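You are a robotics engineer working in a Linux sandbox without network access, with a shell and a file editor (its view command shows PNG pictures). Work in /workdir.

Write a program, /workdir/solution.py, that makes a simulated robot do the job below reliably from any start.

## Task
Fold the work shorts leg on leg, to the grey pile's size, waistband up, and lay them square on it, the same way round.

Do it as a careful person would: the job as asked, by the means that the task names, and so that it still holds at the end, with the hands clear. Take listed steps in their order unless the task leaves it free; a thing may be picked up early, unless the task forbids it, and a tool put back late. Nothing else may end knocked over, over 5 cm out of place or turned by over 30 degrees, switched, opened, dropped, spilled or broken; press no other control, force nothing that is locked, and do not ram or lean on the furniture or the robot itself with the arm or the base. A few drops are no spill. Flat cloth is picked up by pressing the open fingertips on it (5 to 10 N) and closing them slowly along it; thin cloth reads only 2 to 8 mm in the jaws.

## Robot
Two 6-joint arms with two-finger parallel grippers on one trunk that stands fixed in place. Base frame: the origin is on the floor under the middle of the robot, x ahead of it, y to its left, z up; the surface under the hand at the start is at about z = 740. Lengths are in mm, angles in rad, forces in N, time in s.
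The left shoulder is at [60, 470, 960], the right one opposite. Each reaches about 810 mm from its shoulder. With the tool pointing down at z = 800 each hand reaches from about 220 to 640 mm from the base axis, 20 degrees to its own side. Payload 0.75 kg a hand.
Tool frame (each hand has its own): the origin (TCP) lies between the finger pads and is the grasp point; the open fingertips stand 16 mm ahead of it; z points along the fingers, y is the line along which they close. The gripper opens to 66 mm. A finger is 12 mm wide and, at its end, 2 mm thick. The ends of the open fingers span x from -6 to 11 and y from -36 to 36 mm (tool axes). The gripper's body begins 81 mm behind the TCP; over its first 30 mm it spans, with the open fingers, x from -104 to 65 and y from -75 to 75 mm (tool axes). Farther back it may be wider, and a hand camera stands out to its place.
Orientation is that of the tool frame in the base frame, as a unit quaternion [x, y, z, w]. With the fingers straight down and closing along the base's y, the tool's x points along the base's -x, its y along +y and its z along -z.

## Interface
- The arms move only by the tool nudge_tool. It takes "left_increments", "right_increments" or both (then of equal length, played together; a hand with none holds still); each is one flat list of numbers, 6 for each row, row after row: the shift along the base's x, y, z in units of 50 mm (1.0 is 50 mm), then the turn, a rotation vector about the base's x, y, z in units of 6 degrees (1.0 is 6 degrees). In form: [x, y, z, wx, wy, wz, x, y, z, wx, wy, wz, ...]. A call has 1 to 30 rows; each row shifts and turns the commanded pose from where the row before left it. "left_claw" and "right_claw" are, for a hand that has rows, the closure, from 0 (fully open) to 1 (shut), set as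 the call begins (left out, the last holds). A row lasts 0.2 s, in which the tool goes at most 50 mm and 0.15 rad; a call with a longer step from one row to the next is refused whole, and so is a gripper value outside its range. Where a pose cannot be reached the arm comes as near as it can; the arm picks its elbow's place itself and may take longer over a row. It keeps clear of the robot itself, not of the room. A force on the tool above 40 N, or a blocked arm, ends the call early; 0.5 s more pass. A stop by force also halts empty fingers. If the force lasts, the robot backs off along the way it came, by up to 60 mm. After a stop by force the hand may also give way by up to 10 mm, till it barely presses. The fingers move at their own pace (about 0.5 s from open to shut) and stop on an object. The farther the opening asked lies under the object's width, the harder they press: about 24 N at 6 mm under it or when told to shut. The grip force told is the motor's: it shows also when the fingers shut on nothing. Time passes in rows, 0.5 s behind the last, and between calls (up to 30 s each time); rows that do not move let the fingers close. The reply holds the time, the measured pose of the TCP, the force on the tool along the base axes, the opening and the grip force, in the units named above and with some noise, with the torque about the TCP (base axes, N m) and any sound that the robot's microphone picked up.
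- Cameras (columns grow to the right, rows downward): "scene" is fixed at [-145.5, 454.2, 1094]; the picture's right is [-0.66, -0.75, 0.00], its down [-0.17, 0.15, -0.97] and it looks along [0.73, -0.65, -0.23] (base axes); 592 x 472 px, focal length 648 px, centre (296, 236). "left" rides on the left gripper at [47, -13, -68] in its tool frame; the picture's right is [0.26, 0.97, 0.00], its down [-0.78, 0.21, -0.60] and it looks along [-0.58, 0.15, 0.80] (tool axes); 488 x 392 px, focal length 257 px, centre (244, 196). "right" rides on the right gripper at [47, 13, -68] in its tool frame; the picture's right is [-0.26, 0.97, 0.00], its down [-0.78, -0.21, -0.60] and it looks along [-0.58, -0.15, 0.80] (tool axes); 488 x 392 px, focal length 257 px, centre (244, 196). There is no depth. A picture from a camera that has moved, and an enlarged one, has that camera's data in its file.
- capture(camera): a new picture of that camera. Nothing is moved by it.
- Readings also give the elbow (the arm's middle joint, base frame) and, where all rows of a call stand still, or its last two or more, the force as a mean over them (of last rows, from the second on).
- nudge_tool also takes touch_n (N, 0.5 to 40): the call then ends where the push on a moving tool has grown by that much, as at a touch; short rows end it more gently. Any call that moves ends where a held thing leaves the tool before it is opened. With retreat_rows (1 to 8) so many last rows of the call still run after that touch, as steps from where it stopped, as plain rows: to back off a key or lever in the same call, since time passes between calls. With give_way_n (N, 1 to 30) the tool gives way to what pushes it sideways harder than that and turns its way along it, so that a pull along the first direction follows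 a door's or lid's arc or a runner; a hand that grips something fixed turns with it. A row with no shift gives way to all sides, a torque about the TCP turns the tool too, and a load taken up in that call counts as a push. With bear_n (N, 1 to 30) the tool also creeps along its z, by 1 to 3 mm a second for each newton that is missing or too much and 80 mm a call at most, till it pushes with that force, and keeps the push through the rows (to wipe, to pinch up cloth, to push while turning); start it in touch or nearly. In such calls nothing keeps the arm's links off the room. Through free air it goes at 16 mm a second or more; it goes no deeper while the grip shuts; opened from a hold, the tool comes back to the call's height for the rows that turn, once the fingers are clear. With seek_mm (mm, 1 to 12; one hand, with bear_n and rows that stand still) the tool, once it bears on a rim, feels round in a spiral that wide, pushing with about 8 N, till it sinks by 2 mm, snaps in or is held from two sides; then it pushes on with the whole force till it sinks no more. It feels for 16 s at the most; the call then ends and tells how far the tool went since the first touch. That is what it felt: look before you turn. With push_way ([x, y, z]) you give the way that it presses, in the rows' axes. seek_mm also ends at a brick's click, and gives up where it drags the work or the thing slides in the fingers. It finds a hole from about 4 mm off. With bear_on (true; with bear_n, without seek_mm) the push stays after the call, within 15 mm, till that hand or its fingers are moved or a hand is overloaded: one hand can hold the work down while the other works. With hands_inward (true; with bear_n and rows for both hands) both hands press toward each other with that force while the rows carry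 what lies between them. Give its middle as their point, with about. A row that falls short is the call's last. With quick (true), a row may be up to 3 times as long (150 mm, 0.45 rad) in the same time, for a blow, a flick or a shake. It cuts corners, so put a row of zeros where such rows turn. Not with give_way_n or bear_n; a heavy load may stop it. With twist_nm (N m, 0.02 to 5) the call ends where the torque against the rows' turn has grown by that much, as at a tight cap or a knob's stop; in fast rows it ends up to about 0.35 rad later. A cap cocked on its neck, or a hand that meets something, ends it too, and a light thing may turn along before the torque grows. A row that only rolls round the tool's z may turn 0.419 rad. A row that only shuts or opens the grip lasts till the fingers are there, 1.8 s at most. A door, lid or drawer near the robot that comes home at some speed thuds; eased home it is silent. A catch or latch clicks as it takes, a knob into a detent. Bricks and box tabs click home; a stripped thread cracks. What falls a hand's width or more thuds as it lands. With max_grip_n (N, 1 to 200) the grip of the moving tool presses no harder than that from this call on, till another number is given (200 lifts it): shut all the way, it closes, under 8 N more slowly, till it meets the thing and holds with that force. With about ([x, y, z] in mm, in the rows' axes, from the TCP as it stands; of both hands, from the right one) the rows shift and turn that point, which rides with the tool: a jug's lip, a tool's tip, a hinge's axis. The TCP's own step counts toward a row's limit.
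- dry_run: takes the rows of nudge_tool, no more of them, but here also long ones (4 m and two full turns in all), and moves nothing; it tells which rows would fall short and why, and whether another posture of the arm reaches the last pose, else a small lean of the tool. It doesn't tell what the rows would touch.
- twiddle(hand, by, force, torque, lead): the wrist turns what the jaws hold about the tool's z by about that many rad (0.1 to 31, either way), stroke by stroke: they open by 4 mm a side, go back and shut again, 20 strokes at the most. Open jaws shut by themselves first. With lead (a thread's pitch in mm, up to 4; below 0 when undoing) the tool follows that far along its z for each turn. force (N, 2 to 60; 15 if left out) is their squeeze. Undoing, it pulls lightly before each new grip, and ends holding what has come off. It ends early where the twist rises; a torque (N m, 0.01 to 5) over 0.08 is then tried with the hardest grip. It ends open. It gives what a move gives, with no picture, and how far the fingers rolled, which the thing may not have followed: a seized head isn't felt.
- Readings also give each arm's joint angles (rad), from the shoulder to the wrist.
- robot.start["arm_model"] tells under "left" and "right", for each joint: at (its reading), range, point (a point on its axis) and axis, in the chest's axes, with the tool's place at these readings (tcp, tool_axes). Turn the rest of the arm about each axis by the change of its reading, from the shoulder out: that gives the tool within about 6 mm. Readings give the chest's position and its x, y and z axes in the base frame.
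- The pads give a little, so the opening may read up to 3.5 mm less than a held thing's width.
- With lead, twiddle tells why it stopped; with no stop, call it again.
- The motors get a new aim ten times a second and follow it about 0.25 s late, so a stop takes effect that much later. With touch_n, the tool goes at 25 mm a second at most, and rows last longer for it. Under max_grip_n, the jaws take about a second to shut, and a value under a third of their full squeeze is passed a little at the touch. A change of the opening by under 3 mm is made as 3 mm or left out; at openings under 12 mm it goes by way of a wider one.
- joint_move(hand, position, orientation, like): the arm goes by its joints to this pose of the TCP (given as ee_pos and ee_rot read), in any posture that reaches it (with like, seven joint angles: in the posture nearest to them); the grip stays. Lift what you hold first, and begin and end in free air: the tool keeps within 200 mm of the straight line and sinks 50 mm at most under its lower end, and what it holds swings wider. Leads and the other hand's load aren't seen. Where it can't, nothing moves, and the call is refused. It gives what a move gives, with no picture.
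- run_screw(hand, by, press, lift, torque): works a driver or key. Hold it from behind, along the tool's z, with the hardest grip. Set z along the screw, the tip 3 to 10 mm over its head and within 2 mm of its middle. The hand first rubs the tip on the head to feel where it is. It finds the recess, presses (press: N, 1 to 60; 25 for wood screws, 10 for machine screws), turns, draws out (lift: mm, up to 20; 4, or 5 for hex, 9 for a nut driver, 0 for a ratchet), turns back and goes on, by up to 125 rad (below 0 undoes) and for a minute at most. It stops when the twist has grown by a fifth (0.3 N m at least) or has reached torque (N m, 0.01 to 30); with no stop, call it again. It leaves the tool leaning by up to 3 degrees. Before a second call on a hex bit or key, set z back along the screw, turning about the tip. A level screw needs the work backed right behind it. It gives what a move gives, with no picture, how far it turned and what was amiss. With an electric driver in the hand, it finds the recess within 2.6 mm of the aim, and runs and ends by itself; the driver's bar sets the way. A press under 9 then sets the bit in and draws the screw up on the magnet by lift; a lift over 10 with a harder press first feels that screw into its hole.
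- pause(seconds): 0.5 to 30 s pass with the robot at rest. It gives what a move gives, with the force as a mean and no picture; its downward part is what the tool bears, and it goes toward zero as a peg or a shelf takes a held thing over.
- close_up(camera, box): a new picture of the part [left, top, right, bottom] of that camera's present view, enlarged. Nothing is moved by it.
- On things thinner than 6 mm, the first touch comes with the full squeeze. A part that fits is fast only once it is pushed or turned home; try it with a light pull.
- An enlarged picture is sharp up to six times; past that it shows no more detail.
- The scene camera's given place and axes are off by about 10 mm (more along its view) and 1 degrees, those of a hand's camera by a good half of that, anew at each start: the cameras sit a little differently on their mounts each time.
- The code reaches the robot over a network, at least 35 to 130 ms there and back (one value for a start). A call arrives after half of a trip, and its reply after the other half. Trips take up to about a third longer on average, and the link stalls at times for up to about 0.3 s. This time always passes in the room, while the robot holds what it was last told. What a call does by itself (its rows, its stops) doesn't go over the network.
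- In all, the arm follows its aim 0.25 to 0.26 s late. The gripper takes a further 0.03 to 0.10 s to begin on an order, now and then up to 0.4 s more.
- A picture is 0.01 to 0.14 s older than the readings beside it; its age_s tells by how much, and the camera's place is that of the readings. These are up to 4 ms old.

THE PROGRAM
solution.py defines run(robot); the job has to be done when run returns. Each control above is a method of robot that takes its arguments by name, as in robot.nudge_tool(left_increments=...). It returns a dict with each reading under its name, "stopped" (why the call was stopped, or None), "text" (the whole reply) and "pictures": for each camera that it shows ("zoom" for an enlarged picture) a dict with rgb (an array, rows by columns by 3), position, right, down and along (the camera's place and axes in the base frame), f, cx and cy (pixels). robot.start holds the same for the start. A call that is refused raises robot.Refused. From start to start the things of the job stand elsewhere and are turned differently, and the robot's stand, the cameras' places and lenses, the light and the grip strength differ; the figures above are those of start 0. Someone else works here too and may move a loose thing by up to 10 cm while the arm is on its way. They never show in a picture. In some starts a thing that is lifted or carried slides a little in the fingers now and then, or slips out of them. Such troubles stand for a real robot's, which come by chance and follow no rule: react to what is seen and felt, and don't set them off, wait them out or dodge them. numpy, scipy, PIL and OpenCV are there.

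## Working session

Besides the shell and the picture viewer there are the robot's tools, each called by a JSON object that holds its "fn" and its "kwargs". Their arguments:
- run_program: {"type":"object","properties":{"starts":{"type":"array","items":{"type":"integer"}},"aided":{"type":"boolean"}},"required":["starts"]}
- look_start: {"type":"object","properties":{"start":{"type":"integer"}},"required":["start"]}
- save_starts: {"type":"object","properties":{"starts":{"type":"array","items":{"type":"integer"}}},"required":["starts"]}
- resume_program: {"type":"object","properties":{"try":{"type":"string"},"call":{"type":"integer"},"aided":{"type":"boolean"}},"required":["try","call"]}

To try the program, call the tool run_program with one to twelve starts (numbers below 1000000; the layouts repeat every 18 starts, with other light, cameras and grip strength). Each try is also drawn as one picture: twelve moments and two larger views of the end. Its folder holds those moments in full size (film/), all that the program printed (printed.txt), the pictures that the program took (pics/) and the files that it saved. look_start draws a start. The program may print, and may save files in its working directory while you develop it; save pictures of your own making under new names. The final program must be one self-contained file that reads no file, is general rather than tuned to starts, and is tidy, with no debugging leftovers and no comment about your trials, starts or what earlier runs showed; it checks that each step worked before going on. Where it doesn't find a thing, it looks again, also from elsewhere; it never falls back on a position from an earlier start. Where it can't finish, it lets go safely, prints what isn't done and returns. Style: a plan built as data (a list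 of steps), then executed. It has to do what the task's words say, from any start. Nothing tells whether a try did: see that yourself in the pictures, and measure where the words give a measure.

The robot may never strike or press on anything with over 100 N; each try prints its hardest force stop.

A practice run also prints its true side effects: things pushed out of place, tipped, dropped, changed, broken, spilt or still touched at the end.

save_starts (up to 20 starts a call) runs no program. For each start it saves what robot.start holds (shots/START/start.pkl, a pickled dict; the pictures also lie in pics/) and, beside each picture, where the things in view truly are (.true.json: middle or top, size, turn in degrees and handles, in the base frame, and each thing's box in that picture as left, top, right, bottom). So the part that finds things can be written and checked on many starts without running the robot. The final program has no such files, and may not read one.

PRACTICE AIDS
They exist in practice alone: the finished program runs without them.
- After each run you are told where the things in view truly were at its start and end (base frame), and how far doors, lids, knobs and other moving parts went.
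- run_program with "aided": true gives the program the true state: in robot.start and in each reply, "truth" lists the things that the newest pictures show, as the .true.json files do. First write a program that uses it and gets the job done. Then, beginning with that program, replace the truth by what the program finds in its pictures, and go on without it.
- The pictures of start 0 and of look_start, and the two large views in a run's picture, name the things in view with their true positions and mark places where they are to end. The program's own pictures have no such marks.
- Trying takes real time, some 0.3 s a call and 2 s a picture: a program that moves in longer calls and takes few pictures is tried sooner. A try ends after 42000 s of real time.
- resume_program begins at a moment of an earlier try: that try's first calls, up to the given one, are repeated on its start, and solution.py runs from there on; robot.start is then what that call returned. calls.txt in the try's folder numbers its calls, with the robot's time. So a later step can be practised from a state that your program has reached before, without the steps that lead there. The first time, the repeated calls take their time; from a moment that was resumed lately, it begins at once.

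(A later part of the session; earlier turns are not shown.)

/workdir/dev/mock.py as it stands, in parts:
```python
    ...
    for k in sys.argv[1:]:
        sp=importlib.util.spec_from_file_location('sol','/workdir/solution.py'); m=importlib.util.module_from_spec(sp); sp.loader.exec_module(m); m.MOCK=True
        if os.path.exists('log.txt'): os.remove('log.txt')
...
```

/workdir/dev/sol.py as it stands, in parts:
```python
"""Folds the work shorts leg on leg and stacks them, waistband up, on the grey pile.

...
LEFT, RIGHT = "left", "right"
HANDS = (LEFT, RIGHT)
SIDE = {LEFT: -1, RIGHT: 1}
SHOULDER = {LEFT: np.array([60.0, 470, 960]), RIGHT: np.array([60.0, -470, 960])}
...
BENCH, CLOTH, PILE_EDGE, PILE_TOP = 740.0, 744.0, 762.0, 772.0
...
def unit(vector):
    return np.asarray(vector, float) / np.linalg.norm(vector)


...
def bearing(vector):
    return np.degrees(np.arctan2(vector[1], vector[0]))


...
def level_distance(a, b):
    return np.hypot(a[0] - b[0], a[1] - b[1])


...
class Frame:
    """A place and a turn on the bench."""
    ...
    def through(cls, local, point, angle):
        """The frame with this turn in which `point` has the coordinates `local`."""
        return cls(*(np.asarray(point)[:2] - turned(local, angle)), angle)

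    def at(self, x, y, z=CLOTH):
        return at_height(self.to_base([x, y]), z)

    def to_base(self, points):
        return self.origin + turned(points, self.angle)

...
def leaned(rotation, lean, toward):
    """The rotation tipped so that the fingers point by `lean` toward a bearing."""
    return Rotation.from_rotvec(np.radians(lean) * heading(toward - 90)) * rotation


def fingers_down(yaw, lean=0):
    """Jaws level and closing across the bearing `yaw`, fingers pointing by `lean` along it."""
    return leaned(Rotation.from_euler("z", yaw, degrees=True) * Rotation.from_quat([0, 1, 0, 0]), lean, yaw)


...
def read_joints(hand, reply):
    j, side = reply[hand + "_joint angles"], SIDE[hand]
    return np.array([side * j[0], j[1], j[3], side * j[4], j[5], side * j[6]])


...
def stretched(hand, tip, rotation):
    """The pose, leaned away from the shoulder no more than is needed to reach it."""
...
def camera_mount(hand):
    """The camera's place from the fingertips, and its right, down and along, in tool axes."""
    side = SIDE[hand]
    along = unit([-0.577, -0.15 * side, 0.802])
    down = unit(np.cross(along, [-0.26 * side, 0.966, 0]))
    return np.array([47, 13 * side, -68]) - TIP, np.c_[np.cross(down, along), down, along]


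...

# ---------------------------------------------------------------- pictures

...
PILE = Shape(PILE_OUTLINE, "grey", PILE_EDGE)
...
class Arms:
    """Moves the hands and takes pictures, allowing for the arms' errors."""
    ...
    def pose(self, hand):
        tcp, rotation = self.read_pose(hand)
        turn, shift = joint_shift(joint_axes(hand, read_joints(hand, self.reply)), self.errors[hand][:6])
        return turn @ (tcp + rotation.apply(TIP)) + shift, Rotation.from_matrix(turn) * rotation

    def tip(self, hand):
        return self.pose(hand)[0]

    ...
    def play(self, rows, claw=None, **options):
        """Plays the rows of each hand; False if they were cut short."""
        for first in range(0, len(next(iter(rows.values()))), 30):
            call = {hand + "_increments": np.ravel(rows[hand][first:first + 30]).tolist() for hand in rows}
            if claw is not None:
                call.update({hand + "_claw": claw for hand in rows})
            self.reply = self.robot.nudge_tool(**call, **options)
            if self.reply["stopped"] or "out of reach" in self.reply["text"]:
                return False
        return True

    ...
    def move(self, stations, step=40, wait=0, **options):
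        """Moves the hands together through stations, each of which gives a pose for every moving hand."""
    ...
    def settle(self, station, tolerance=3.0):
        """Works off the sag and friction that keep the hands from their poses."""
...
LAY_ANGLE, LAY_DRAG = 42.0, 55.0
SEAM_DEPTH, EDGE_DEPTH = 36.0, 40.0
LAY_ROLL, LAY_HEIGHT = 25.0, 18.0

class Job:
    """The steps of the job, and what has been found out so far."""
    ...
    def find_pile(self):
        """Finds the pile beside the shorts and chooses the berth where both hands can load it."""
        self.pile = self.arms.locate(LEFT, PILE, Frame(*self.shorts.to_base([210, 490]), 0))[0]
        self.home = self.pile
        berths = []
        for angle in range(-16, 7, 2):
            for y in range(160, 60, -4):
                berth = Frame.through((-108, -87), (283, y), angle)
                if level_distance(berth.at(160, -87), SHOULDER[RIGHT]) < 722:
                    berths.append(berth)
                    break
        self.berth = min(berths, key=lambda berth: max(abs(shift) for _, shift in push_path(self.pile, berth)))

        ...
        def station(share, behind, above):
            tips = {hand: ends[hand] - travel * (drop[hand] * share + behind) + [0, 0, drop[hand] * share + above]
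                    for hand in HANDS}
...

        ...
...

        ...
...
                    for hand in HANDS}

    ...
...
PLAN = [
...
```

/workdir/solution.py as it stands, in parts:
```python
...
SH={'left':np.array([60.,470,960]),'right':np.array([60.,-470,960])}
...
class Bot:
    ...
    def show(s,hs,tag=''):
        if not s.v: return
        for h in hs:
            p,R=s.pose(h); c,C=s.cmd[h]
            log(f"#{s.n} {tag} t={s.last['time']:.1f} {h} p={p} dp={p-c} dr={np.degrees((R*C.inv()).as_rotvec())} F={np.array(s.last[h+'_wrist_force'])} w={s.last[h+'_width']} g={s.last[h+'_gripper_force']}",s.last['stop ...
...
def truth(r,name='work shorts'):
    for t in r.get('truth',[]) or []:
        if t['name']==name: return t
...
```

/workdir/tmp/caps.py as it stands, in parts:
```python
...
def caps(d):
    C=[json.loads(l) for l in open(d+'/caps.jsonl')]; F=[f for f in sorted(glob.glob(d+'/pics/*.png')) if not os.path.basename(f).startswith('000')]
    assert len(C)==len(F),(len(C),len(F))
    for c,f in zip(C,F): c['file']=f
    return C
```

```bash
            return {RIGHT: stretched(RIGHT, tips[RIGHT], fingers_down(line.angle, -8 * (1 - share))),
                    LEFT: stretched(LEFT, tips[LEFT], fingers_down(line.angle - 10))}

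        hem, neck = arms.tip(RIGHT), arms.tip(LEFT)
        across = heading(bearing(neck - hem))
        raised = {RIGHT: stretched(RIGHT, at_height(neck - across * 370 if neck[0] > 600 else hem, 1060), arms.pose(RIGHT)[1]),
                  LEFT: stretched(LEFT, at_height(neck, 1000), arms.pose(LEFT)[1])}
        hanging = station(1, LAY_DRAG, 70)
        arms.move([raised, hanging], step=22)
        arms.settle(hanging, 8)
        arms.hold(HANDS, 5)
        self.check_hold(HANDS, "the shorts")
        arms.move([station(1, LAY_DRAG - 10, 25), station(0.88, 0, 5), station(0.45, 0, 10), station(0.1, 0, 16)], step=16)
        arms.move([station(0, 0, 14)], step=12)
        arms.hold(HANDS, 2, claw=0.6)
        wipe = heading(LAY_ANGLE + 90) * 28
        arms.shift({RIGHT: [heading(LAY_ANGLE + 75) * 28 + [0, 0, 3], heading(LAY_ANGLE + 60) * 35 + [0, 0, 120]],
                    LEFT: [wipe + [0, 0, 3], wipe + [0, 0, 120]]}, step=15)
        arms.hold(HANDS, 1, claw=0)
        arms.rest(LEFT)
        self.shorts, _ = arms.locate(RIGHT, HALVED_SHORTS, Frame.through((40, -70), line.origin, LAY_ANGLE))

    def clearance(self, shorts):
        """How far the pile in its berth stays from the halved shorts' seam."""
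        return shorts.to_local(self.berth.to_base(PILE.points))[:, 1].min()

    def make_room(self):
        """Slides the halved shorts sideways, by their outer edge, out of the pile's berth."""
        arms = self.arms
        place = Frame.through((204, 0), (420, 0), 35)
        place = Frame(*place.to_base([0, self.clearance(place) - 30]), place.angle)
        contact = (255, -215)
        for _ in range(3):
            if self.clearance(self.shorts) > 12:
                return
            start, end = self.shorts.at(*contact, CLOTH + 3), place.at(*contact, CLOTH + 3)
            path = []
            for s in np.linspace(0, 1, 4):
                point, yaw = start + (end - start) * s, self.shorts.angle + (place.angle - self.shorts.angle) * s
                path.append((point, level_grip(RIGHT, point, yaw, 10)))
            if any(rotation is None for _, rotation in path):
                break
            arms.swing(RIGHT, *stretched(RIGHT, at_height(start, 840), path[0][1]))
            arms.slide(RIGHT, path, TOW_FORCE)
            arms.lift([RIGHT], 90)
            self.shorts, _ = arms.locate(RIGHT, HALVED_SHORTS, place)
        raise Unfinished("there is no room for the pile beside the shorts")

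    def push(self, path):
        """Pushes the pile along a path with the left hand's fingertips, which glide on the bench."""
        arms = self.arms
        side = np.sign(path[0][0].origin[1] - path[-1][0].origin[1])
        edge = 160 if side > 0 else -153

        def pose(frame, shift, gap=0):
            tip = frame.at(np.clip(shift, -70, 50), edge + side * gap, BENCH + 3)
            rotations = (fingers_down(frame.angle - 90 * side, lean) for lean in range(20, -31, -2))
            return tip, next((r for r in rotations if reachable(LEFT, tip, r)), fingers_down(frame.angle - 90 * side, -30))

        tip, rotation = pose(*path[0], gap=22)
        arms.swing(LEFT, *stretched(LEFT, at_height(tip, 870), rotation))
        arms.slide(LEFT, [(tip, rotation)] + [pose(*waypoint) for waypoint in path], 2)
        away = path[-1][0].left * side * 15
        arms.shift({LEFT: [away + [0, 0, 5], away + [0, 0, 130]]}, step=25)

    def push_pile(self, goal, shape):
        """Pushes the pile to a goal in stages, looking at it after each."""
        for _ in range(4):
            distance = abs(goal.to_local(self.pile.origin)[1])
            if distance < 10:
                return
            path = push_path(self.pile, goal)
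            path = path[:6] if distance > 200 else path
            self.push(path)
            self.pile = self.arms.locate(LEFT, shape, path[-1][0], views=1)[0]

    def fetch_pile(self):
        """Slides the pile to its berth."""
        self.arms.rest(RIGHT)
        self.home = self.pile = self.arms.locate(LEFT, PILE, self.pile)[0]
        self.push_pile(self.berth, PILE)
        if np.linalg.norm(self.pile.origin - self.berth.origin) > 45:
            raise Unfinished("the pile did not reach the middle of the bench")

    def pinch_fold_line(self):
        """Pinches both plies at both ends of the second fold line."""
        arms = self.arms
        arms.rest(LEFT)
        shorts, (points, normals) = arms.locate(RIGHT, HALVED_SHORTS, self.shorts)
        local, facing = shorts.to_local(points), turned(normals, -shorts.angle)

        def edge_at(axis, sign, low, high, nominal):
            chosen = (facing[:, axis] * sign > 0.7) & (local[:, 1 - axis] > low) & (local[:, 1 - axis] < high)
            chosen &= abs(local[:, axis] - nominal) < 45
            return np.median(local[chosen, axis]) if chosen.sum() > 8 else nominal

        fold = edge_at(0, 1, -150, -20, LENGTH) - FOLDED_LENGTH
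        seam, outer = edge_at(1, 1, fold, fold + 90, 0), edge_at(1, -1, fold - 20, fold + 45, -283)
        self.shorts, self.grips = shorts, {LEFT: -SEAM_DEPTH, RIGHT: outer + EDGE_DEPTH - seam}
        station = {}
        for hand, least_lean in ((LEFT, 18), (RIGHT, 2)):
            point = shorts.at(fold, seam + self.grips[hand], CLOTH + 4)
            station[hand] = point, level_grip(hand, point, shorts.angle + 90 * SIDE[hand], least_lean)
            if station[hand][1] is None:
                raise Unfinished("the fold line is out of reach")
        for hand in (RIGHT, LEFT):
            arms.swing(hand, *stretched(hand, at_height(station[hand][0], 850), station[hand][1]))
        arms.pinch(station, FOLD_FORCE)
        arms.lift(HANDS, 60)
        self.check_hold(HANDS, "the fold")

    def lay_on_pile(self):
        """Lifts the shorts by the fold line and drapes them on the pile, waistband first."""
        arms, pile = self.arms, self.pile
        drop = FOLDED_LENGTH - HALF_OPENING

        def station(frame, x, z, roll=0):
            return {hand: stretched(hand, frame.at(x, 155 + self.grips[hand], z),
                                    leaned(fingers_down(frame.angle + 90 * SIDE[hand], 16), roll, frame.angle))
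                    for hand in HANDS}

        def laying(height, behind=0):
            return station(pile, 138 - drop + height + behind, PILE_TOP + LAY_HEIGHT + height, LAY_ROLL * (1 - height / drop))

        here = Frame.through((0, 155 + self.grips[LEFT]), arms.tip(LEFT), self.shorts.angle)
        hanging = station(pile, 138 + 15, PILE_TOP + drop + 45)
        arms.move([station(here, 0, 900), station(here, 0, PILE_TOP + drop + 55)], step=25)
        arms.move([hanging], step=20)
        arms.settle(hanging, 5)
        arms.hold(HANDS, 6)
        self.check_hold(HANDS, "the shorts")
        arms.move([laying(drop - 12, 14), laying(180, 6), laying(100), laying(25)], step=14)
        arms.move([laying(0)], step=10)
        arms.settle(laying(0), 5)
        arms.hold(HANDS, 2, claw=0.7)
        back = -pile.ahead * 28
        arms.shift({hand: [back + [0, 0, 8], back + [0, 0, 130]] for hand in HANDS}, step=14)
        arms.hold(HANDS, 1, claw=0)
        arms.rest(RIGHT)

    def return_pile(self):
        """Slides the loaded pile back to where it stood."""
        self.pile = self.arms.locate(LEFT, STACK, self.pile)[0]
        self.push_pile(self.home, STACK)
        if np.linalg.norm(self.pile.origin - self.home.origin) > 40:
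            raise Unfinished("the pile is not back in its place")

    def withdraw(self):
        """Lets go of anything held and takes both hands clear."""
        arms = self.arms
        arms.hold(HANDS, 3, claw=0)
        for hand in HANDS:
            if arms.tip(hand)[2] < 860:
                arms.lift([hand], 110)
        for hand in HANDS:
            arms.rest(hand)


PLAN = [
    ("find the shorts", Job.survey),
    ("find the pile", Job.find_pile),
    ("bring the legs together", Job.close_legs),
    ("lift the hem", Job.lift_hem),
    ("take the waistband", Job.pinch_waistband),
    ("lay leg on leg", Job.lay_leg_on_leg),
    ("make room for the pile", Job.make_room),
    ("fetch the pile", Job.fetch_pile),
    ("take the second fold line", Job.pinch_fold_line),
    ("lay the shorts on the pile", Job.lay_on_pile),
    ("put the pile back", Job.return_pile),
]


def run(robot):
    job = Job(robot)
    for number, (_, step) in enumerate(PLAN):
        try:
            step(job)
        except (Unfinished, robot.Refused) as trouble:
            print(f"Stopped: {trouble}. Not done:", "; ".join(name for name, _ in PLAN[number:]))
            break
    job.withdraw()
EOF
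python3 - <<'EOF'
import re
s=open('/workdir/dev/sol.py').read()
s=s.replace('''            unseen &= ~self.aim(hand, np.r_[outline[::20], outline[unseen][::2]])[-1:].any() | unseen
''','''            self.aim(hand, np.r_[outline[::20], outline[unseen][::2]])
''')
s=s.replace('''show past the fingers; tells which do."""''','''show past the fingers."""''').replace("best = score, tip, rotation, shown","best = score, tip, rotation").replace('''        self.swing(hand, *best[1:3])
        return best[3]
''','''        self.swing(hand, *best[1:])
''')
s=s.replace('''PILE = Shape(PILE_OUTLINE, "grey", PILE_EDGE)
''','''PILE = Shape(PILE_OUTLINE, "grey", PILE_EDGE)
STACK = Shape(PILE_OUTLINE, "cloth", PILE_EDGE + 6)
''')
s=s.replace('''& (light > -1.6) & ~zones}
''','''& (light > -1.6) & ~zones}
    masks["cloth"] = cv2.morphologyEx((masks["green"] | masks["grey"]).astype("u1"), cv2.MORPH_CLOSE, np.ones((5, 5), "u1"))
''')
open('/workdir/dev/sol.py','w').write(s)
EOF
cat > tmp/tcal.py <<'EOF'
import sys,time; sys.path.insert(0,'/workdir/tmp'); sys.path.insert(0,'/workdir/dev')
from caps import caps,load,truth
from sol import *
np.set_printoptions(precision=1,suppress=True,linewidth=200)
for k in (13,4,11,6):
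    C=caps(f'/workdir/runs/024_start{k}'); V=[View(c['cam'],load(c['file']),c) for c in C[:24]]
    t=time.time(); E,F,ag=calibrate([V[i] for i in (0,2,4,7,5, 14,16,19,17,15)]); o=np.mean(truth(C[0])['own_corners'][:2],0)[:2]
    print(k,'%.1fs'%(time.time()-t),F.origin-o,round(F.angle,1),np.array(ag),E[LEFT],E[RIGHT],sep='\n   ')
    out=[]
    for v in V:
        p,n=v.edge(v.border('green'),CLOTH,E[v.hand])
        if len(p)<60: out.append(-1); continue
        i,near=OPEN_SHORTS.match(F,p,n,25); out.append(np.median(abs(OPEN_SHORTS.gaps(F,p,i))[near]) if near.any() else -1)
    print('   held out',np.array(out))
    for c in C:
        if c['cam']=='left' and load(c['file'])['position'][2]>1060:
            v=View('left',load(c['file']),c); T=sorted([t for t in c['truth'] if t['name']=='folded shorts'],key=lambda t:-t['centre'][2])
            f,sh=PILE.fit(*v.edge(v.border('grey'),PILE_EDGE,E[LEFT]),range(-24,25,3))
            if T and f: print('   pile',f.origin-T[0]['centre'][:2],round(f.angle-T[0]['yaw']-90,1),round(sh,2))
EOF
python3 tmp/tcal.py
```

```text
13
   1.1s
   [ 5.2 -0.4]
   -1.0
   [0.9 1.  0.9 0.9 0.9 0.9 1.  0.9 0.8 1. ]
   [-2.   0.1 -0.5  2.9 -2.6 -1.8 -0.3  0.2 -0.1 -9.1  3.6 -1.3 -0.3]
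   [-2.2 -0.6 -0.1  3.9  1.9  1.   0.1 -0.2  0.1 -5.1 -0.3 -6.6 -0.2]
   held out [0.9 0.9 0.9 1.5 1.  1.1 1.3 0.8 0.9 1.9 1.1 3.4 1.1 1.5 1.1 0.8 0.7 0.7 1.1 0.6 1.2 1.9 2.3 4.9]
   pile [ 8.9 -0.7] -0.6 0.59
   pile [ 9.8 -0.6] -0.9 0.49
   pile [ 4.  -1.6] 1.2 0.0
   pile [ 8.8 -9. ] -0.1 0.28
   pile [10.3 -6.9] -1.2 0.21
   pile [ 8.6 -0.4] -0.6 0.6
   pile [ 4.1 -2.2] 0.3 0.46
   pile [10.  -0.8] -0.6 0.73
4
   1.2s
   [ 2.8 -1.8]
   -0.4
   [1.  1.  1.  0.8 1.  1.  1.  0.7 1.  1. ]
   [-0.5  0.1 -0.3  0.  -0.9  3.8  0.5  0.1  0.2 -7.6 -1.9 10.6  0.7]
   [ 0.3  0.1  0.1 -1.  -0.5  0.2 -0.4  0.1  0.1  3.4 -7.2  1.7  0.4]
   held out [0.7 1.  1.  1.4 1.  1.  0.9 0.6 0.6 3.2 3.7 5.  1.2 1.7 0.8 1.  0.6 0.8 0.7 0.6 0.6 1.8 2.6 2.5]
   pile [2.  0.2] -0.7 0.71
   pile [ 2.5 -1. ] -0.7 0.67
   pile [-192.7 -255.9] 2.1 0.0
   pile [ 1.8 -0. ] -0.7 0.71
   pile [0.9 0.5] -0.4 0.57
   pile [ 2.7 -1.8] -0.6 0.8
11
   1.3s
   [1.5 1.2]
   -0.4
   [0.9 1.  0.9 1.  0.9 0.8 1.  1.  0.9 1. ]
   [-0.6  0.3 -0.3  0.4 -1.5  3.8  0.4  0.2  0.2 -0.7  5.7 -4.7 -0.5]
   [-1.5 -0.4  0.1  3.6  0.7  0.8 -0.3  0.1  0.1  5.4 -3.2 -1.5  0.3]
   held out [1.  1.  0.9 1.7 0.9 1.1 1.7 0.8 1.  1.9 2.4 1.4 1.3 1.7 1.1 1.  0.8 0.8 1.1 0.7 1.2 1.1 1.4 1.6]
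   pile [2.8 1.5] 0.2 0.58
   pile [2.8 2. ] 0.0 0.53
   pile [1.  0.2] 0.4 0.0
   pile [ 2.2 -4.6] 1.2 0.2
   pile [ 6.2 -2.6] -1.1 0.21
   pile [2.7 2. ] 0.3 0.58
   pile [ 1.3 -0. ] 0.8 0.52
   pile [3.4 0.7] -0.5 0.62
6
   1.2s
   [-0.3  0.8]
   1.3
   [0.9 0.9 1.  0.8 0.9 0.8 0.9 0.8 0.9 0.9]
   [ 1.8 -0.7  0.9 -2.4  0.9 -4.3 -0.5 -0.3 -0.2 -5.3  2.4 -3.   0.1]
   [  0.4  -0.5  -0.6   2.3  -1.4  -0.6   0.    0.2   0.  -11.4  -1.7   0.9   0. ]
   held out [0.9 1.8 1.  1.  0.5 0.8 1.9 0.9 1.1 2.9 2.6 3.7 1.3 3.1 0.8 0.9 0.7 0.8 1.  0.7 0.8 3.2 4.5 3.2]
   pile [-13.7   5.9] 1.0 0.37
   pile [-12.3   6.7] 1.0 0.41
   pile [-14.4   6.1] 1.1 0.36
   pile [-5.3  8.3] 1.6 0.65
   pile [-11.1   6.5] 1.1 0.5
```

```bash
cd /workdir; cat > dev/hooks.py <<'EOF'


# ======== development hooks (not part of the final program)
import json, pickle, traceback
np.set_printoptions(precision=1, suppress=True, linewidth=200)
def log(*a):
    with open('log.txt','a') as f: print(*a,file=f)
Frame.__repr__=lambda s:'(%.0f,%.0f,%.1f)'%(*s.origin,s.angle)
LAYOUT={0:(378.1,176.9),1:(335.6,108.5),2:(335.4,109.5),3:(318.1,154.3),4:(423.7,249.8),5:(311.9,165.7),6:(387.7,316.0),7:(332.1,120.1),8:(330.4,123.2),9:(335.5,109.3),10:(326.3,134.6),11:(367.8,198.1),12:(328.8,127.9),13:(328.6,128.8),14:(327.8,129.8),15:(323.9,140.3),16:(273.6,91.3),17:(434.5,233.2)}
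ZS={1:1007.5,2:1044.9,9:1016.3,12:1046.6,13:992.1,14:1009.7}
VARIANTS={}; STOP=None; RESUME=None; CUR={}
class Spy:
    def __init__(s,r): s.r=r; s.start=r.start; s.Refused=r.Refused; s.n=0; s.truth={}
    def call(s,name,**a):
        s.n+=1; r=getattr(s.r,name)(**a)
        for t in r.get('truth') or []: s.truth[t['name']+('L' if t['name']=='folded shorts' and t['centre'][2]<755 else '')]=t
        if name=='capture':
            with open('caps.jsonl','a') as f: f.write(json.dumps({'n':s.n,'cam':a['camera'],'step':CUR.get('step'),'errors':CUR['job'].arms.errors,**{k:v for k,v in {**CUR['job'].arms.reply,**r}.items() if k not in('pictures','text')}},default=lambda o:np.array(o).tolist())+'\n')
        if name in('nudge_tool','joint_move'):
            A=CUR['job'].arms; old=A.reply; A.reply=r; hs=[h for h in HANDS if h+'_increments' in a or a.get('hand')==h]
            tag=','.join('%s=%s'%(k,v) for k,v in a.items() if k in('bear_n','max_grip_n',hs[0]+'_claw'))
            log('#%d t=%.0f %s %s'%(s.n,r['time'],name[0],tag),*['%s %s F=%s w=%s g=%s'%(h[0],A.tip(h),np.array(r[h+'_wrist_force']).round(),r[h+'_width'],r[h+'_gripper_force']) for h in hs],r['stopped'] or '',*['SHORT '+l[:200] for l in r['text'].split('\n') if 'out of reach' in l]); A.reply=old
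        return r
    def __getattr__(s,name): return lambda **a:s.call(name,**a)
def tell(tag=''):
    T=CUR['spy'].truth; t=T.get('work shorts')
    if t: log('   TRUTH',tag,np.array(t['own_corners']).astype(int).tolist(),'neck',t['neck'],'top',t['top_z'],'open',t['lies_open'],'piles',[(*T[k]['centre'][:2],T[k]['yaw']+90) for k in('folded shorts','folded shortsL') if k in T])
def spy_on(cls,name,show):
    f=getattr(cls,name)
    def g(*a,**k):
        r=f(*a,**k); show(r,*a,**k); return r
    setattr(cls,name,g)
spy_on(Arms,'locate',lambda r,s,h,sh,g,**k:(log('   LOCATED',sh.colour,r[0],'guess',g),tell()))
spy_on(Shape,'fit',lambda r,s,p,*a:CUR.get('step')!='survey' and log('   fit',s.colour,len(p),r[0],round(r[1],2)))
spy_on(Arms,'settle',lambda r,s,st,*a:log('   settled',*['%s want %s err %s %s'%(h[0],p[0],s.tip(h)-p[0],np.degrees((s.pose(h)[1]*p[1].inv()).as_rotvec())) for h,p in st.items()]))
spy_on(Job,'find_waistband',lambda r,s:(log('   NECK',r),tell()))
spy_on(Job,'check_hold',lambda r,s,*a:(s.arms.robot.capture(camera='scene'),tell(a[1])))
spy_on(Job,'survey',lambda r,s:log('   CAL',s.shorts,s.arms.errors))
spy_on(Job,'find_pile',lambda r,s:log('   BERTH',s.pile,s.berth))
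def run(robot):
    spy=Spy(robot); job=Job(spy); CUR.update(spy=spy,job=job); first=0
    p=robot.start['left_ee_pos']; k=min(LAYOUT,key=lambda i:abs(np.array(LAYOUT[i])-p[:2]).sum()+abs(ZS.get(i,p[2])-p[2]))
    if RESUME:
        import base64; first,k,st,job.arms.errors=pickle.loads(base64.b64decode(RESUME))
        job.__dict__.update({a:Frame(*b[1:]) if isinstance(b,tuple) and b[0]=='F' else b for a,b in st.items()})
    globals().update(VARIANTS.get(k,{})); log('START',k,VARIANTS.get(k))
    for i,(name,step) in list(enumerate(PLAN))[first:]:
        CUR['step']=step.__name__; log('STEP',i,step.__name__,'after call',spy.n)
        pickle.dump((i,k,{a:('F',*b.origin,b.angle) if isinstance(b,Frame) else b for a,b in job.__dict__.items() if a!='arms'},job.arms.errors),open('state%d.pkl'%i,'wb'))
        try: getattr(job,step.__name__)()
        except (Unfinished,robot.Refused) as e: log('FAIL',e); print('FAIL',name,e); break
        except Exception: log('CRASH',traceback.format_exc()); print('CRASH',name); break
        if step.__name__==STOP: return
    CUR['step']='withdraw'; job.withdraw(); tell('END'); log('HOME',job.home,job.pile)
EOF
cat > dev/mock2.py <<'EOF'
"""kinematic stand-in with flat synthetic pictures: python3 dev/mock2.py start.."""
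import sys,os; sys.path.insert(0,'/workdir/dev')
from mock import *
import cv2
class M2(Mock):
    def __init__(s,k,m):
        super().__init__(k); s.m=m; t=[t for t in s.truth if t['name']=='work shorts'][0]; o=np.mean(t['own_corners'][:2],0); s.o=o
        P=base.PILE[k]; s.pile=m.Frame(P[0],P[1],P[2]+90); s.green=m.Frame(o[0],o[1],0).to_base(m.OPEN_OUTLINE)
        for h in SH: s.q[h]=m.read_joints(h,s.start)
    def reply(s):
        r=super().reply()
        for h in SH: g=-1 if h=='left' else 1; q=s.q[h]; r[h+'_joint angles']=[g*q[0],q[1],0,q[2],g*q[3],q[4],g*q[5]]
        return r
    def capture(s,camera):
        r=s.reply(); m=s.m
        if camera=='scene': return r
        p,R=s.p[camera]; off,mt=m.camera_mount(camera); c=p+R.apply(off+m.TIP); A=R.as_matrix()@mt
        U,V=np.meshgrid(np.arange(488)+.5,np.arange(392)+.5); D=np.stack([(U-244)/257,(V-196)/257,U*0+1],-1)@A.T; im=np.zeros((392,488,3),'u1')+np.array([110,115,125],'u1')
        for poly,z,col in (([(s.o[0]-38,-900),(s.o[0]+630,-900),(s.o[0]+630,720+s.o[1]),(s.o[0]-38,720+s.o[1])],740,(190,155,105)),(s.pile.to_base(m.PILE_OUTLINE),762,(100,108,118)),(s.green,744,(100,115,85))):
            X=c[:2]+D[...,:2]*((z-c[2])/np.minimum(D[...,2:],-1e-3)); T=cv2.fillPoly(np.zeros((2000,2000),'u1'),[np.rint(np.array(poly)+[500,1000]).astype('i4')],1)
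            im[cv2.remap(T,(X[...,0]+500).astype('f4'),(X[...,1]+1000).astype('f4'),cv2.INTER_NEAREST)>0]=col
        F=cv2.fillPoly(np.zeros((392,488),'u1'),[np.array([(0,125),(145,131),(144,160),(40,392),(0,392)]),np.array([(333,175),(488,250),(488,392),(360,392),(320,198)])],1)>0
        im[F if camera=='left' else F[:,::-1]]=(22,22,24)
        r['pictures']={camera:dict(rgb=im,position=c,right=A[:,0],down=A[:,1],along=A[:,2],f=257.,cx=244.,cy=196.)}; return r
    def nudge_tool(s,**a):
        if a.get('bear_n') and not any(np.any(a.get(h+'_increments',[0])) for h in SH):
            for h in SH:
                if h+'_increments' in a: p,R=s.p[h]; s.p[h]=(p+[0,0,744-(p+R.apply([0,0,16]))[2]],R)
        return super().nudge_tool(**a)
os.chdir('/workdir/tmp')
for k in sys.argv[1:]:
    sp=importlib.util.spec_from_file_location('sol','/workdir/solution.py'); m=importlib.util.module_from_spec(sp); sp.loader.exec_module(m)
    if os.path.exists('log.txt'): os.remove('log.txt')
    print('start',k); r=M2(int(k),m)
    def after(cls,name,f): m.spy_on(cls,name,f)
    def pulled(_,j):
        hem=j.arms.tip('right'); d=m.unit(r.o[:2]+[480,0]-hem[:2]); r.green=m.Frame.through((480,0),hem[:2]+d*335,m.bearing(d)).to_base(m.OPEN_OUTLINE)
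    after(m.Job,'lift_hem',pulled)
    loc=m.Arms.locate
    def locate(s,h,shape,guess,**kw):
        if shape is m.HALVED_SHORTS: r.green=guess.to_base(m.HALVED_OUTLINE)
        return loc(s,h,shape,guess,**kw)
    m.Arms.locate=locate
    after(m.Job,'push',lambda _,j,path:setattr(r,'pile',path[-1][0])); after(m.Job,'lay_on_pile',lambda _,j:setattr(r,'green',r.green*0))
    m.run(r); print('  time',round(r.t),'calls',r.n)
    for l in open('log.txt'):
        if l.startswith(('FAIL','CRASH','   BERTH')) or os.environ.get('V') and not l.startswith(('#','   TRUTH','   settled')): print(l.rstrip()[:200])
        if l.startswith('CRASH'): os.system('tail -12 log.txt')
os.system('rm -f caps.jsonl state*.pkl')
EOF
cat > tmp/mk.sh <<'EOF'
#!/bin/sh
cd /workdir; cat dev/sol.py dev/hooks.py $1 > solution.py
EOF
chmod +x tmp/mk.sh; tmp/mk.sh; V=1 python3 dev/mock2.py 10
```

```text
start 10
  call 48: left table [535.7   6.  757.3] 738.0
  call 49: left table [535.7   6.  757.3] 738.0
  call 50: left table [535.7   6.  757.3] 738.0
  call 53: hands near 24 [534.2   7.5 970.8] [ 232.2   15.7 1058.4]
  call 109: left wrist singular [312.2 277.6 829.3]
  call 110: left wrist singular [305.7 277.9 822.9]
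  call 110: left joint jump [299.2 278.1 816.5] [-0.66, 0.02, 2.59, -0.08, 0.04, 1.09] [-0.68, 0.04, 2.62, -1.13, -0.01, 2.11]
  call 111: left wrist singular [286.2 278.7 803.8]
  call 112: left wrist singular [276.7 279.1 806.4]
  call 112: right platform [260.2  64.4 809.4]
  call 112: left joint limit [257.9 279.8 838.7] [-0.84, -0.15, 2.72, -2.2, -0.12, 3.06]
  call 112: left joint jump [257.9 279.8 838.7] [-0.84, -0.08, 2.73, -1.5, -0.1, 2.36] [-0.84, -0.15, 2.72, -2.2, -0.12, 3.06]
  time 263 calls 137
START 10 None
STEP 0 survey after call 0
   CAL (184,-0,0.1) {'left': array([ 0. ,  0. , -0. , -0.1,  0.1,  0. ,  0. , -0. ,  0. , -0.9,  0.8,  0.9,  0.2]), 'right': array([ 0. ,  0. , -0. ,  0.1, -0. , -0.1,  0. ,  0. , -0. , -0.5, -0.3,  0
STEP 1 find_pile after call 22
   fit grey 867 (370,493,-3.9) 0.7
   fit grey 1581 (370,493,-4.0) 1.0
   LOCATED grey (370,493,-4.0) guess (394,490,0.0)
   BERTH (370,493,-4.0) (394,151,-2.0)
STEP 2 close_legs after call 26
STEP 3 lift_hem after call 33
STEP 4 pinch_waistband after call 42
   NECK (567,4,-2.6)
STEP 5 lay_leg_on_leg after call 52
   fit green 718 (165,3,42.1) 0.95
   LOCATED green (165,3,42.1) guess (165,3,42.0)
STEP 6 make_room after call 63
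   fit green 750 (276,-152,35.1) 0.96
   LOCATED green (276,-152,35.1) guess (277,-152,35.0)
STEP 7 fetch_pile after call 71
   fit grey 852 (370,494,-4.0) 0.71
   fit grey 1850 (370,494,-4.0) 1.0
   LOCATED grey (370,494,-4.0) guess (370,493,-4.0)
   fit grey 623 (385,279,7.1) 0.69
   LOCATED grey (385,279,7.1) guess (386,280,7.1)
   fit grey 637 (394,151,-2.1) 0.72
   LOCATED grey (394,151,-2.1) guess (394,151,-2.0)
STEP 8 pinch_fold_line after call 92
   fit green 751 (276,-153,35.2) 0.96
   LOCATED green (276,-153,35.2) guess (276,-152,35.1)
STEP 9 lay_on_pile after call 104
STEP 10 return_pile after call 114
   fit cloth 637 (393,151,-2.0) 0.72
   fit cloth 1273 (393,151,-2.0) 1.0
   LOCATED cloth (393,151,-2.0) guess (394,151,-2.1)
   fit cloth 576 (374,365,6.7) 0.68
   LOCATED cloth (374,365,6.7) guess (375,365,6.4)
   fit cloth 857 (369,493,-3.9) 0.72
   LOCATED cloth (369,493,-3.9) guess (370,494,-4.0)
HOME (370,494,-4.0) (369,493,-3.9)
```

```bash
cd /workdir; python3 - <<'EOF'
s=open('/workdir/dev/sol.py').read()
a=s.index("        hem, neck = arms.tip(RIGHT), arms.tip(LEFT)\n"); b=s.index("        arms.settle(hanging, 8)")
s=s[:a]+'''        def rising(share):
            yaw = line.angle * share
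            hem_now = hem + (hanging[RIGHT][0] - hem) * [share ** 2, share, share]
            neck_now = neck + (hanging[LEFT][0] - neck) * [share, share, share ** 0.5]
            return {RIGHT: stretched(RIGHT, hem_now, fingers_down(yaw)),
                    LEFT: stretched(LEFT, neck_now, fingers_down(yaw - 10))}

        hem, neck, hanging = arms.tip(RIGHT), arms.tip(LEFT), station(1, LAY_DRAG, 70)
        arms.move([rising(0.25), rising(0.6), hanging], step=22)
'''+s[b:]
s=s.replace("level_distance(berth.at(160, -87), SHOULDER[RIGHT]) < 722","level_distance(berth.at(150, -87), SHOULDER[RIGHT]) < 726")
s=s.replace('''        def station(frame, x, z, roll=0):
            return {hand: stretched(hand, frame.at(x, 155 + self.grips[hand], z),
                                    leaned(fingers_down(frame.angle + 90 * SIDE[hand], 16), roll, frame.angle))
                    for hand in HANDS}
''','''        def station(frame, x, z, roll=0, leans=(0, 26)):
            return {hand: stretched(hand, frame.at(x, 155 + self.grips[hand], z),
                                    leaned(fingers_down(frame.angle + 90 * SIDE[hand], lean), roll, frame.angle))
                    for hand, lean in zip(HANDS, leans)}
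''').replace("[station(here, 0, 900), station(here, 0, PILE_TOP + drop + 55)]","[station(here, 0, z, leans=(18, 10)) for z in (900, PILE_TOP + drop + 55)]").replace("station(pile, 138 + 15,","station(pile, 138 + 10,").replace("LAY_ROLL, LAY_HEIGHT = 25.0","LAY_ROLL, LAY_HEIGHT = 18.0")
open('/workdir/dev/sol.py','w').write(s)
EOF
tmp/mk.sh; python3 dev/mock2.py 13 4 6 7 15 2>&1 | grep -v table
```

```text
start 13
  time 263 calls 137
   BERTH (336,490,2.1) (388,155,2.0)
start 4
  call 112: right platform [270.8 147.4 806.2]
  time 262 calls 137
   BERTH (501,531,0.0) (411,206,-16.0)
start 6
  time 265 calls 137
   BERTH (335,609,2.1) (388,155,2.0)
start 7
  call 119: right platform [262.  115.5 808.7]
  time 265 calls 144
   BERTH (415,435,6.1) (404,187,-10.0)
start 15
  call 112: right platform [261.6 128.4 809.1]
  time 262 calls 137
   BERTH (427,500,6.1) (407,195,-12.0)
```

{"fn": "run_program", "kwargs": {"starts": [13,4], "aided": true}}

```text
start 13: the program ran to its end; ended at 153 s after 98 calls; force stops 0; side effects: none; picture: runs/025_start13/film.png
truly, at the start (base frame, mm): work shorts middle [423.0, 0.0, 743.0], its own corners (two of the hem, then the upper outer ends) [[185.0, -317.0, 746.0], [185.0, 317.0, 746.0], [665.0, 198.0, 747.0], [664.0, -195.0, 750.0]], the middle of its top edge [665.0, 0.0, 743.0], 100% lying open; scrap tray middle [280.0, -420.0, 756.0], turned -90.0 degrees; folded shorts middle [336.0, 491.0, 764.0], turned -88.0 degrees
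truly, at the end (base frame, mm): work shorts middle [533.0, -106.0, 746.0], its own corners (two of the hem, then the upper outer ends) [[424.0, -369.0, 755.0], [410.0, -351.0, 741.0], [751.0, -14.0, 741.0], [760.0, -31.0, 762.0]], the middle of its top edge [650.0, 124.0, 762.0], 49% lying open; folded shorts middle [336.0, 491.0, 764.0], turned -88.0 degrees; folded shorts middle [329.0, 496.0, 748.0], turned -91.0 degrees; scrap tray middle [280.0, -420.0, 756.0], turned -90.0 degrees; worn gear middle [305.0, -560.0, 782.0], turned -90.0 degrees; ratchet cover middle [305.0, -573.0, 780.0], turned -90.0 degrees; worn pawl middle [305.0, -592.0, 778.0], turned -90.0 degrees; new gear middle [500.0, -530.0, 765.0], turned -70.0 degrees
FAIL make room for the pile there is no room for the pile beside the shorts

start 4: the program ran to its end; ended at 156 s after 102 calls; force stops 0; side effects: none; picture: runs/025_start4/film.png
truly, at the start (base frame, mm): work shorts middle [473.0, 50.0, 743.0], its own corners (two of the hem, then the upper outer ends) [[235.0, -267.0, 746.0], [235.0, 367.0, 746.0], [715.0, 248.0, 747.0], [714.0, -145.0, 750.0]], the middle of its top edge [715.0, 50.0, 743.0], 100% lying open; folded shorts middle [501.0, 531.0, 764.0], turned -90.0 degrees; folded shorts middle [495.0, 536.0, 748.0], turned -92.0 degrees; scrap tray middle [330.0, -370.0, 756.0], turned -90.0 degrees
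truly, at the end (base frame, mm): work shorts middle [507.0, -69.0, 747.0], its own corners (two of the hem, then the upper outer ends) [[384.0, -306.0, 756.0], [378.0, -293.0, 741.0], [726.0, 18.0, 741.0], [732.0, 5.0, 766.0]], the middle of its top edge [624.0, 161.0, 763.0], 48% lying open; worn gear middle [355.0, -510.0, 782.0], turned -90.0 degrees; scrap tray middle [330.0, -370.0, 756.0], turned -90.0 degrees; ratchet cover middle [355.0, -523.0, 780.0], turned -90.0 degrees; worn pawl middle [355.0, -542.0, 778.0], turned -90.0 degrees; folded shorts middle [501.0, 531.0, 764.0], turned -90.0 degrees; folded shorts middle [495.0, 536.0, 748.0], turned -92.0 degrees; new gear middle [550.0, -480.0, 765.0], turned -70.0 degrees; new pawl middle [519.0, -569.0, 761.0], turned -55.0 degrees
FAIL make room for the pile there is no room for the pile beside the shorts
```

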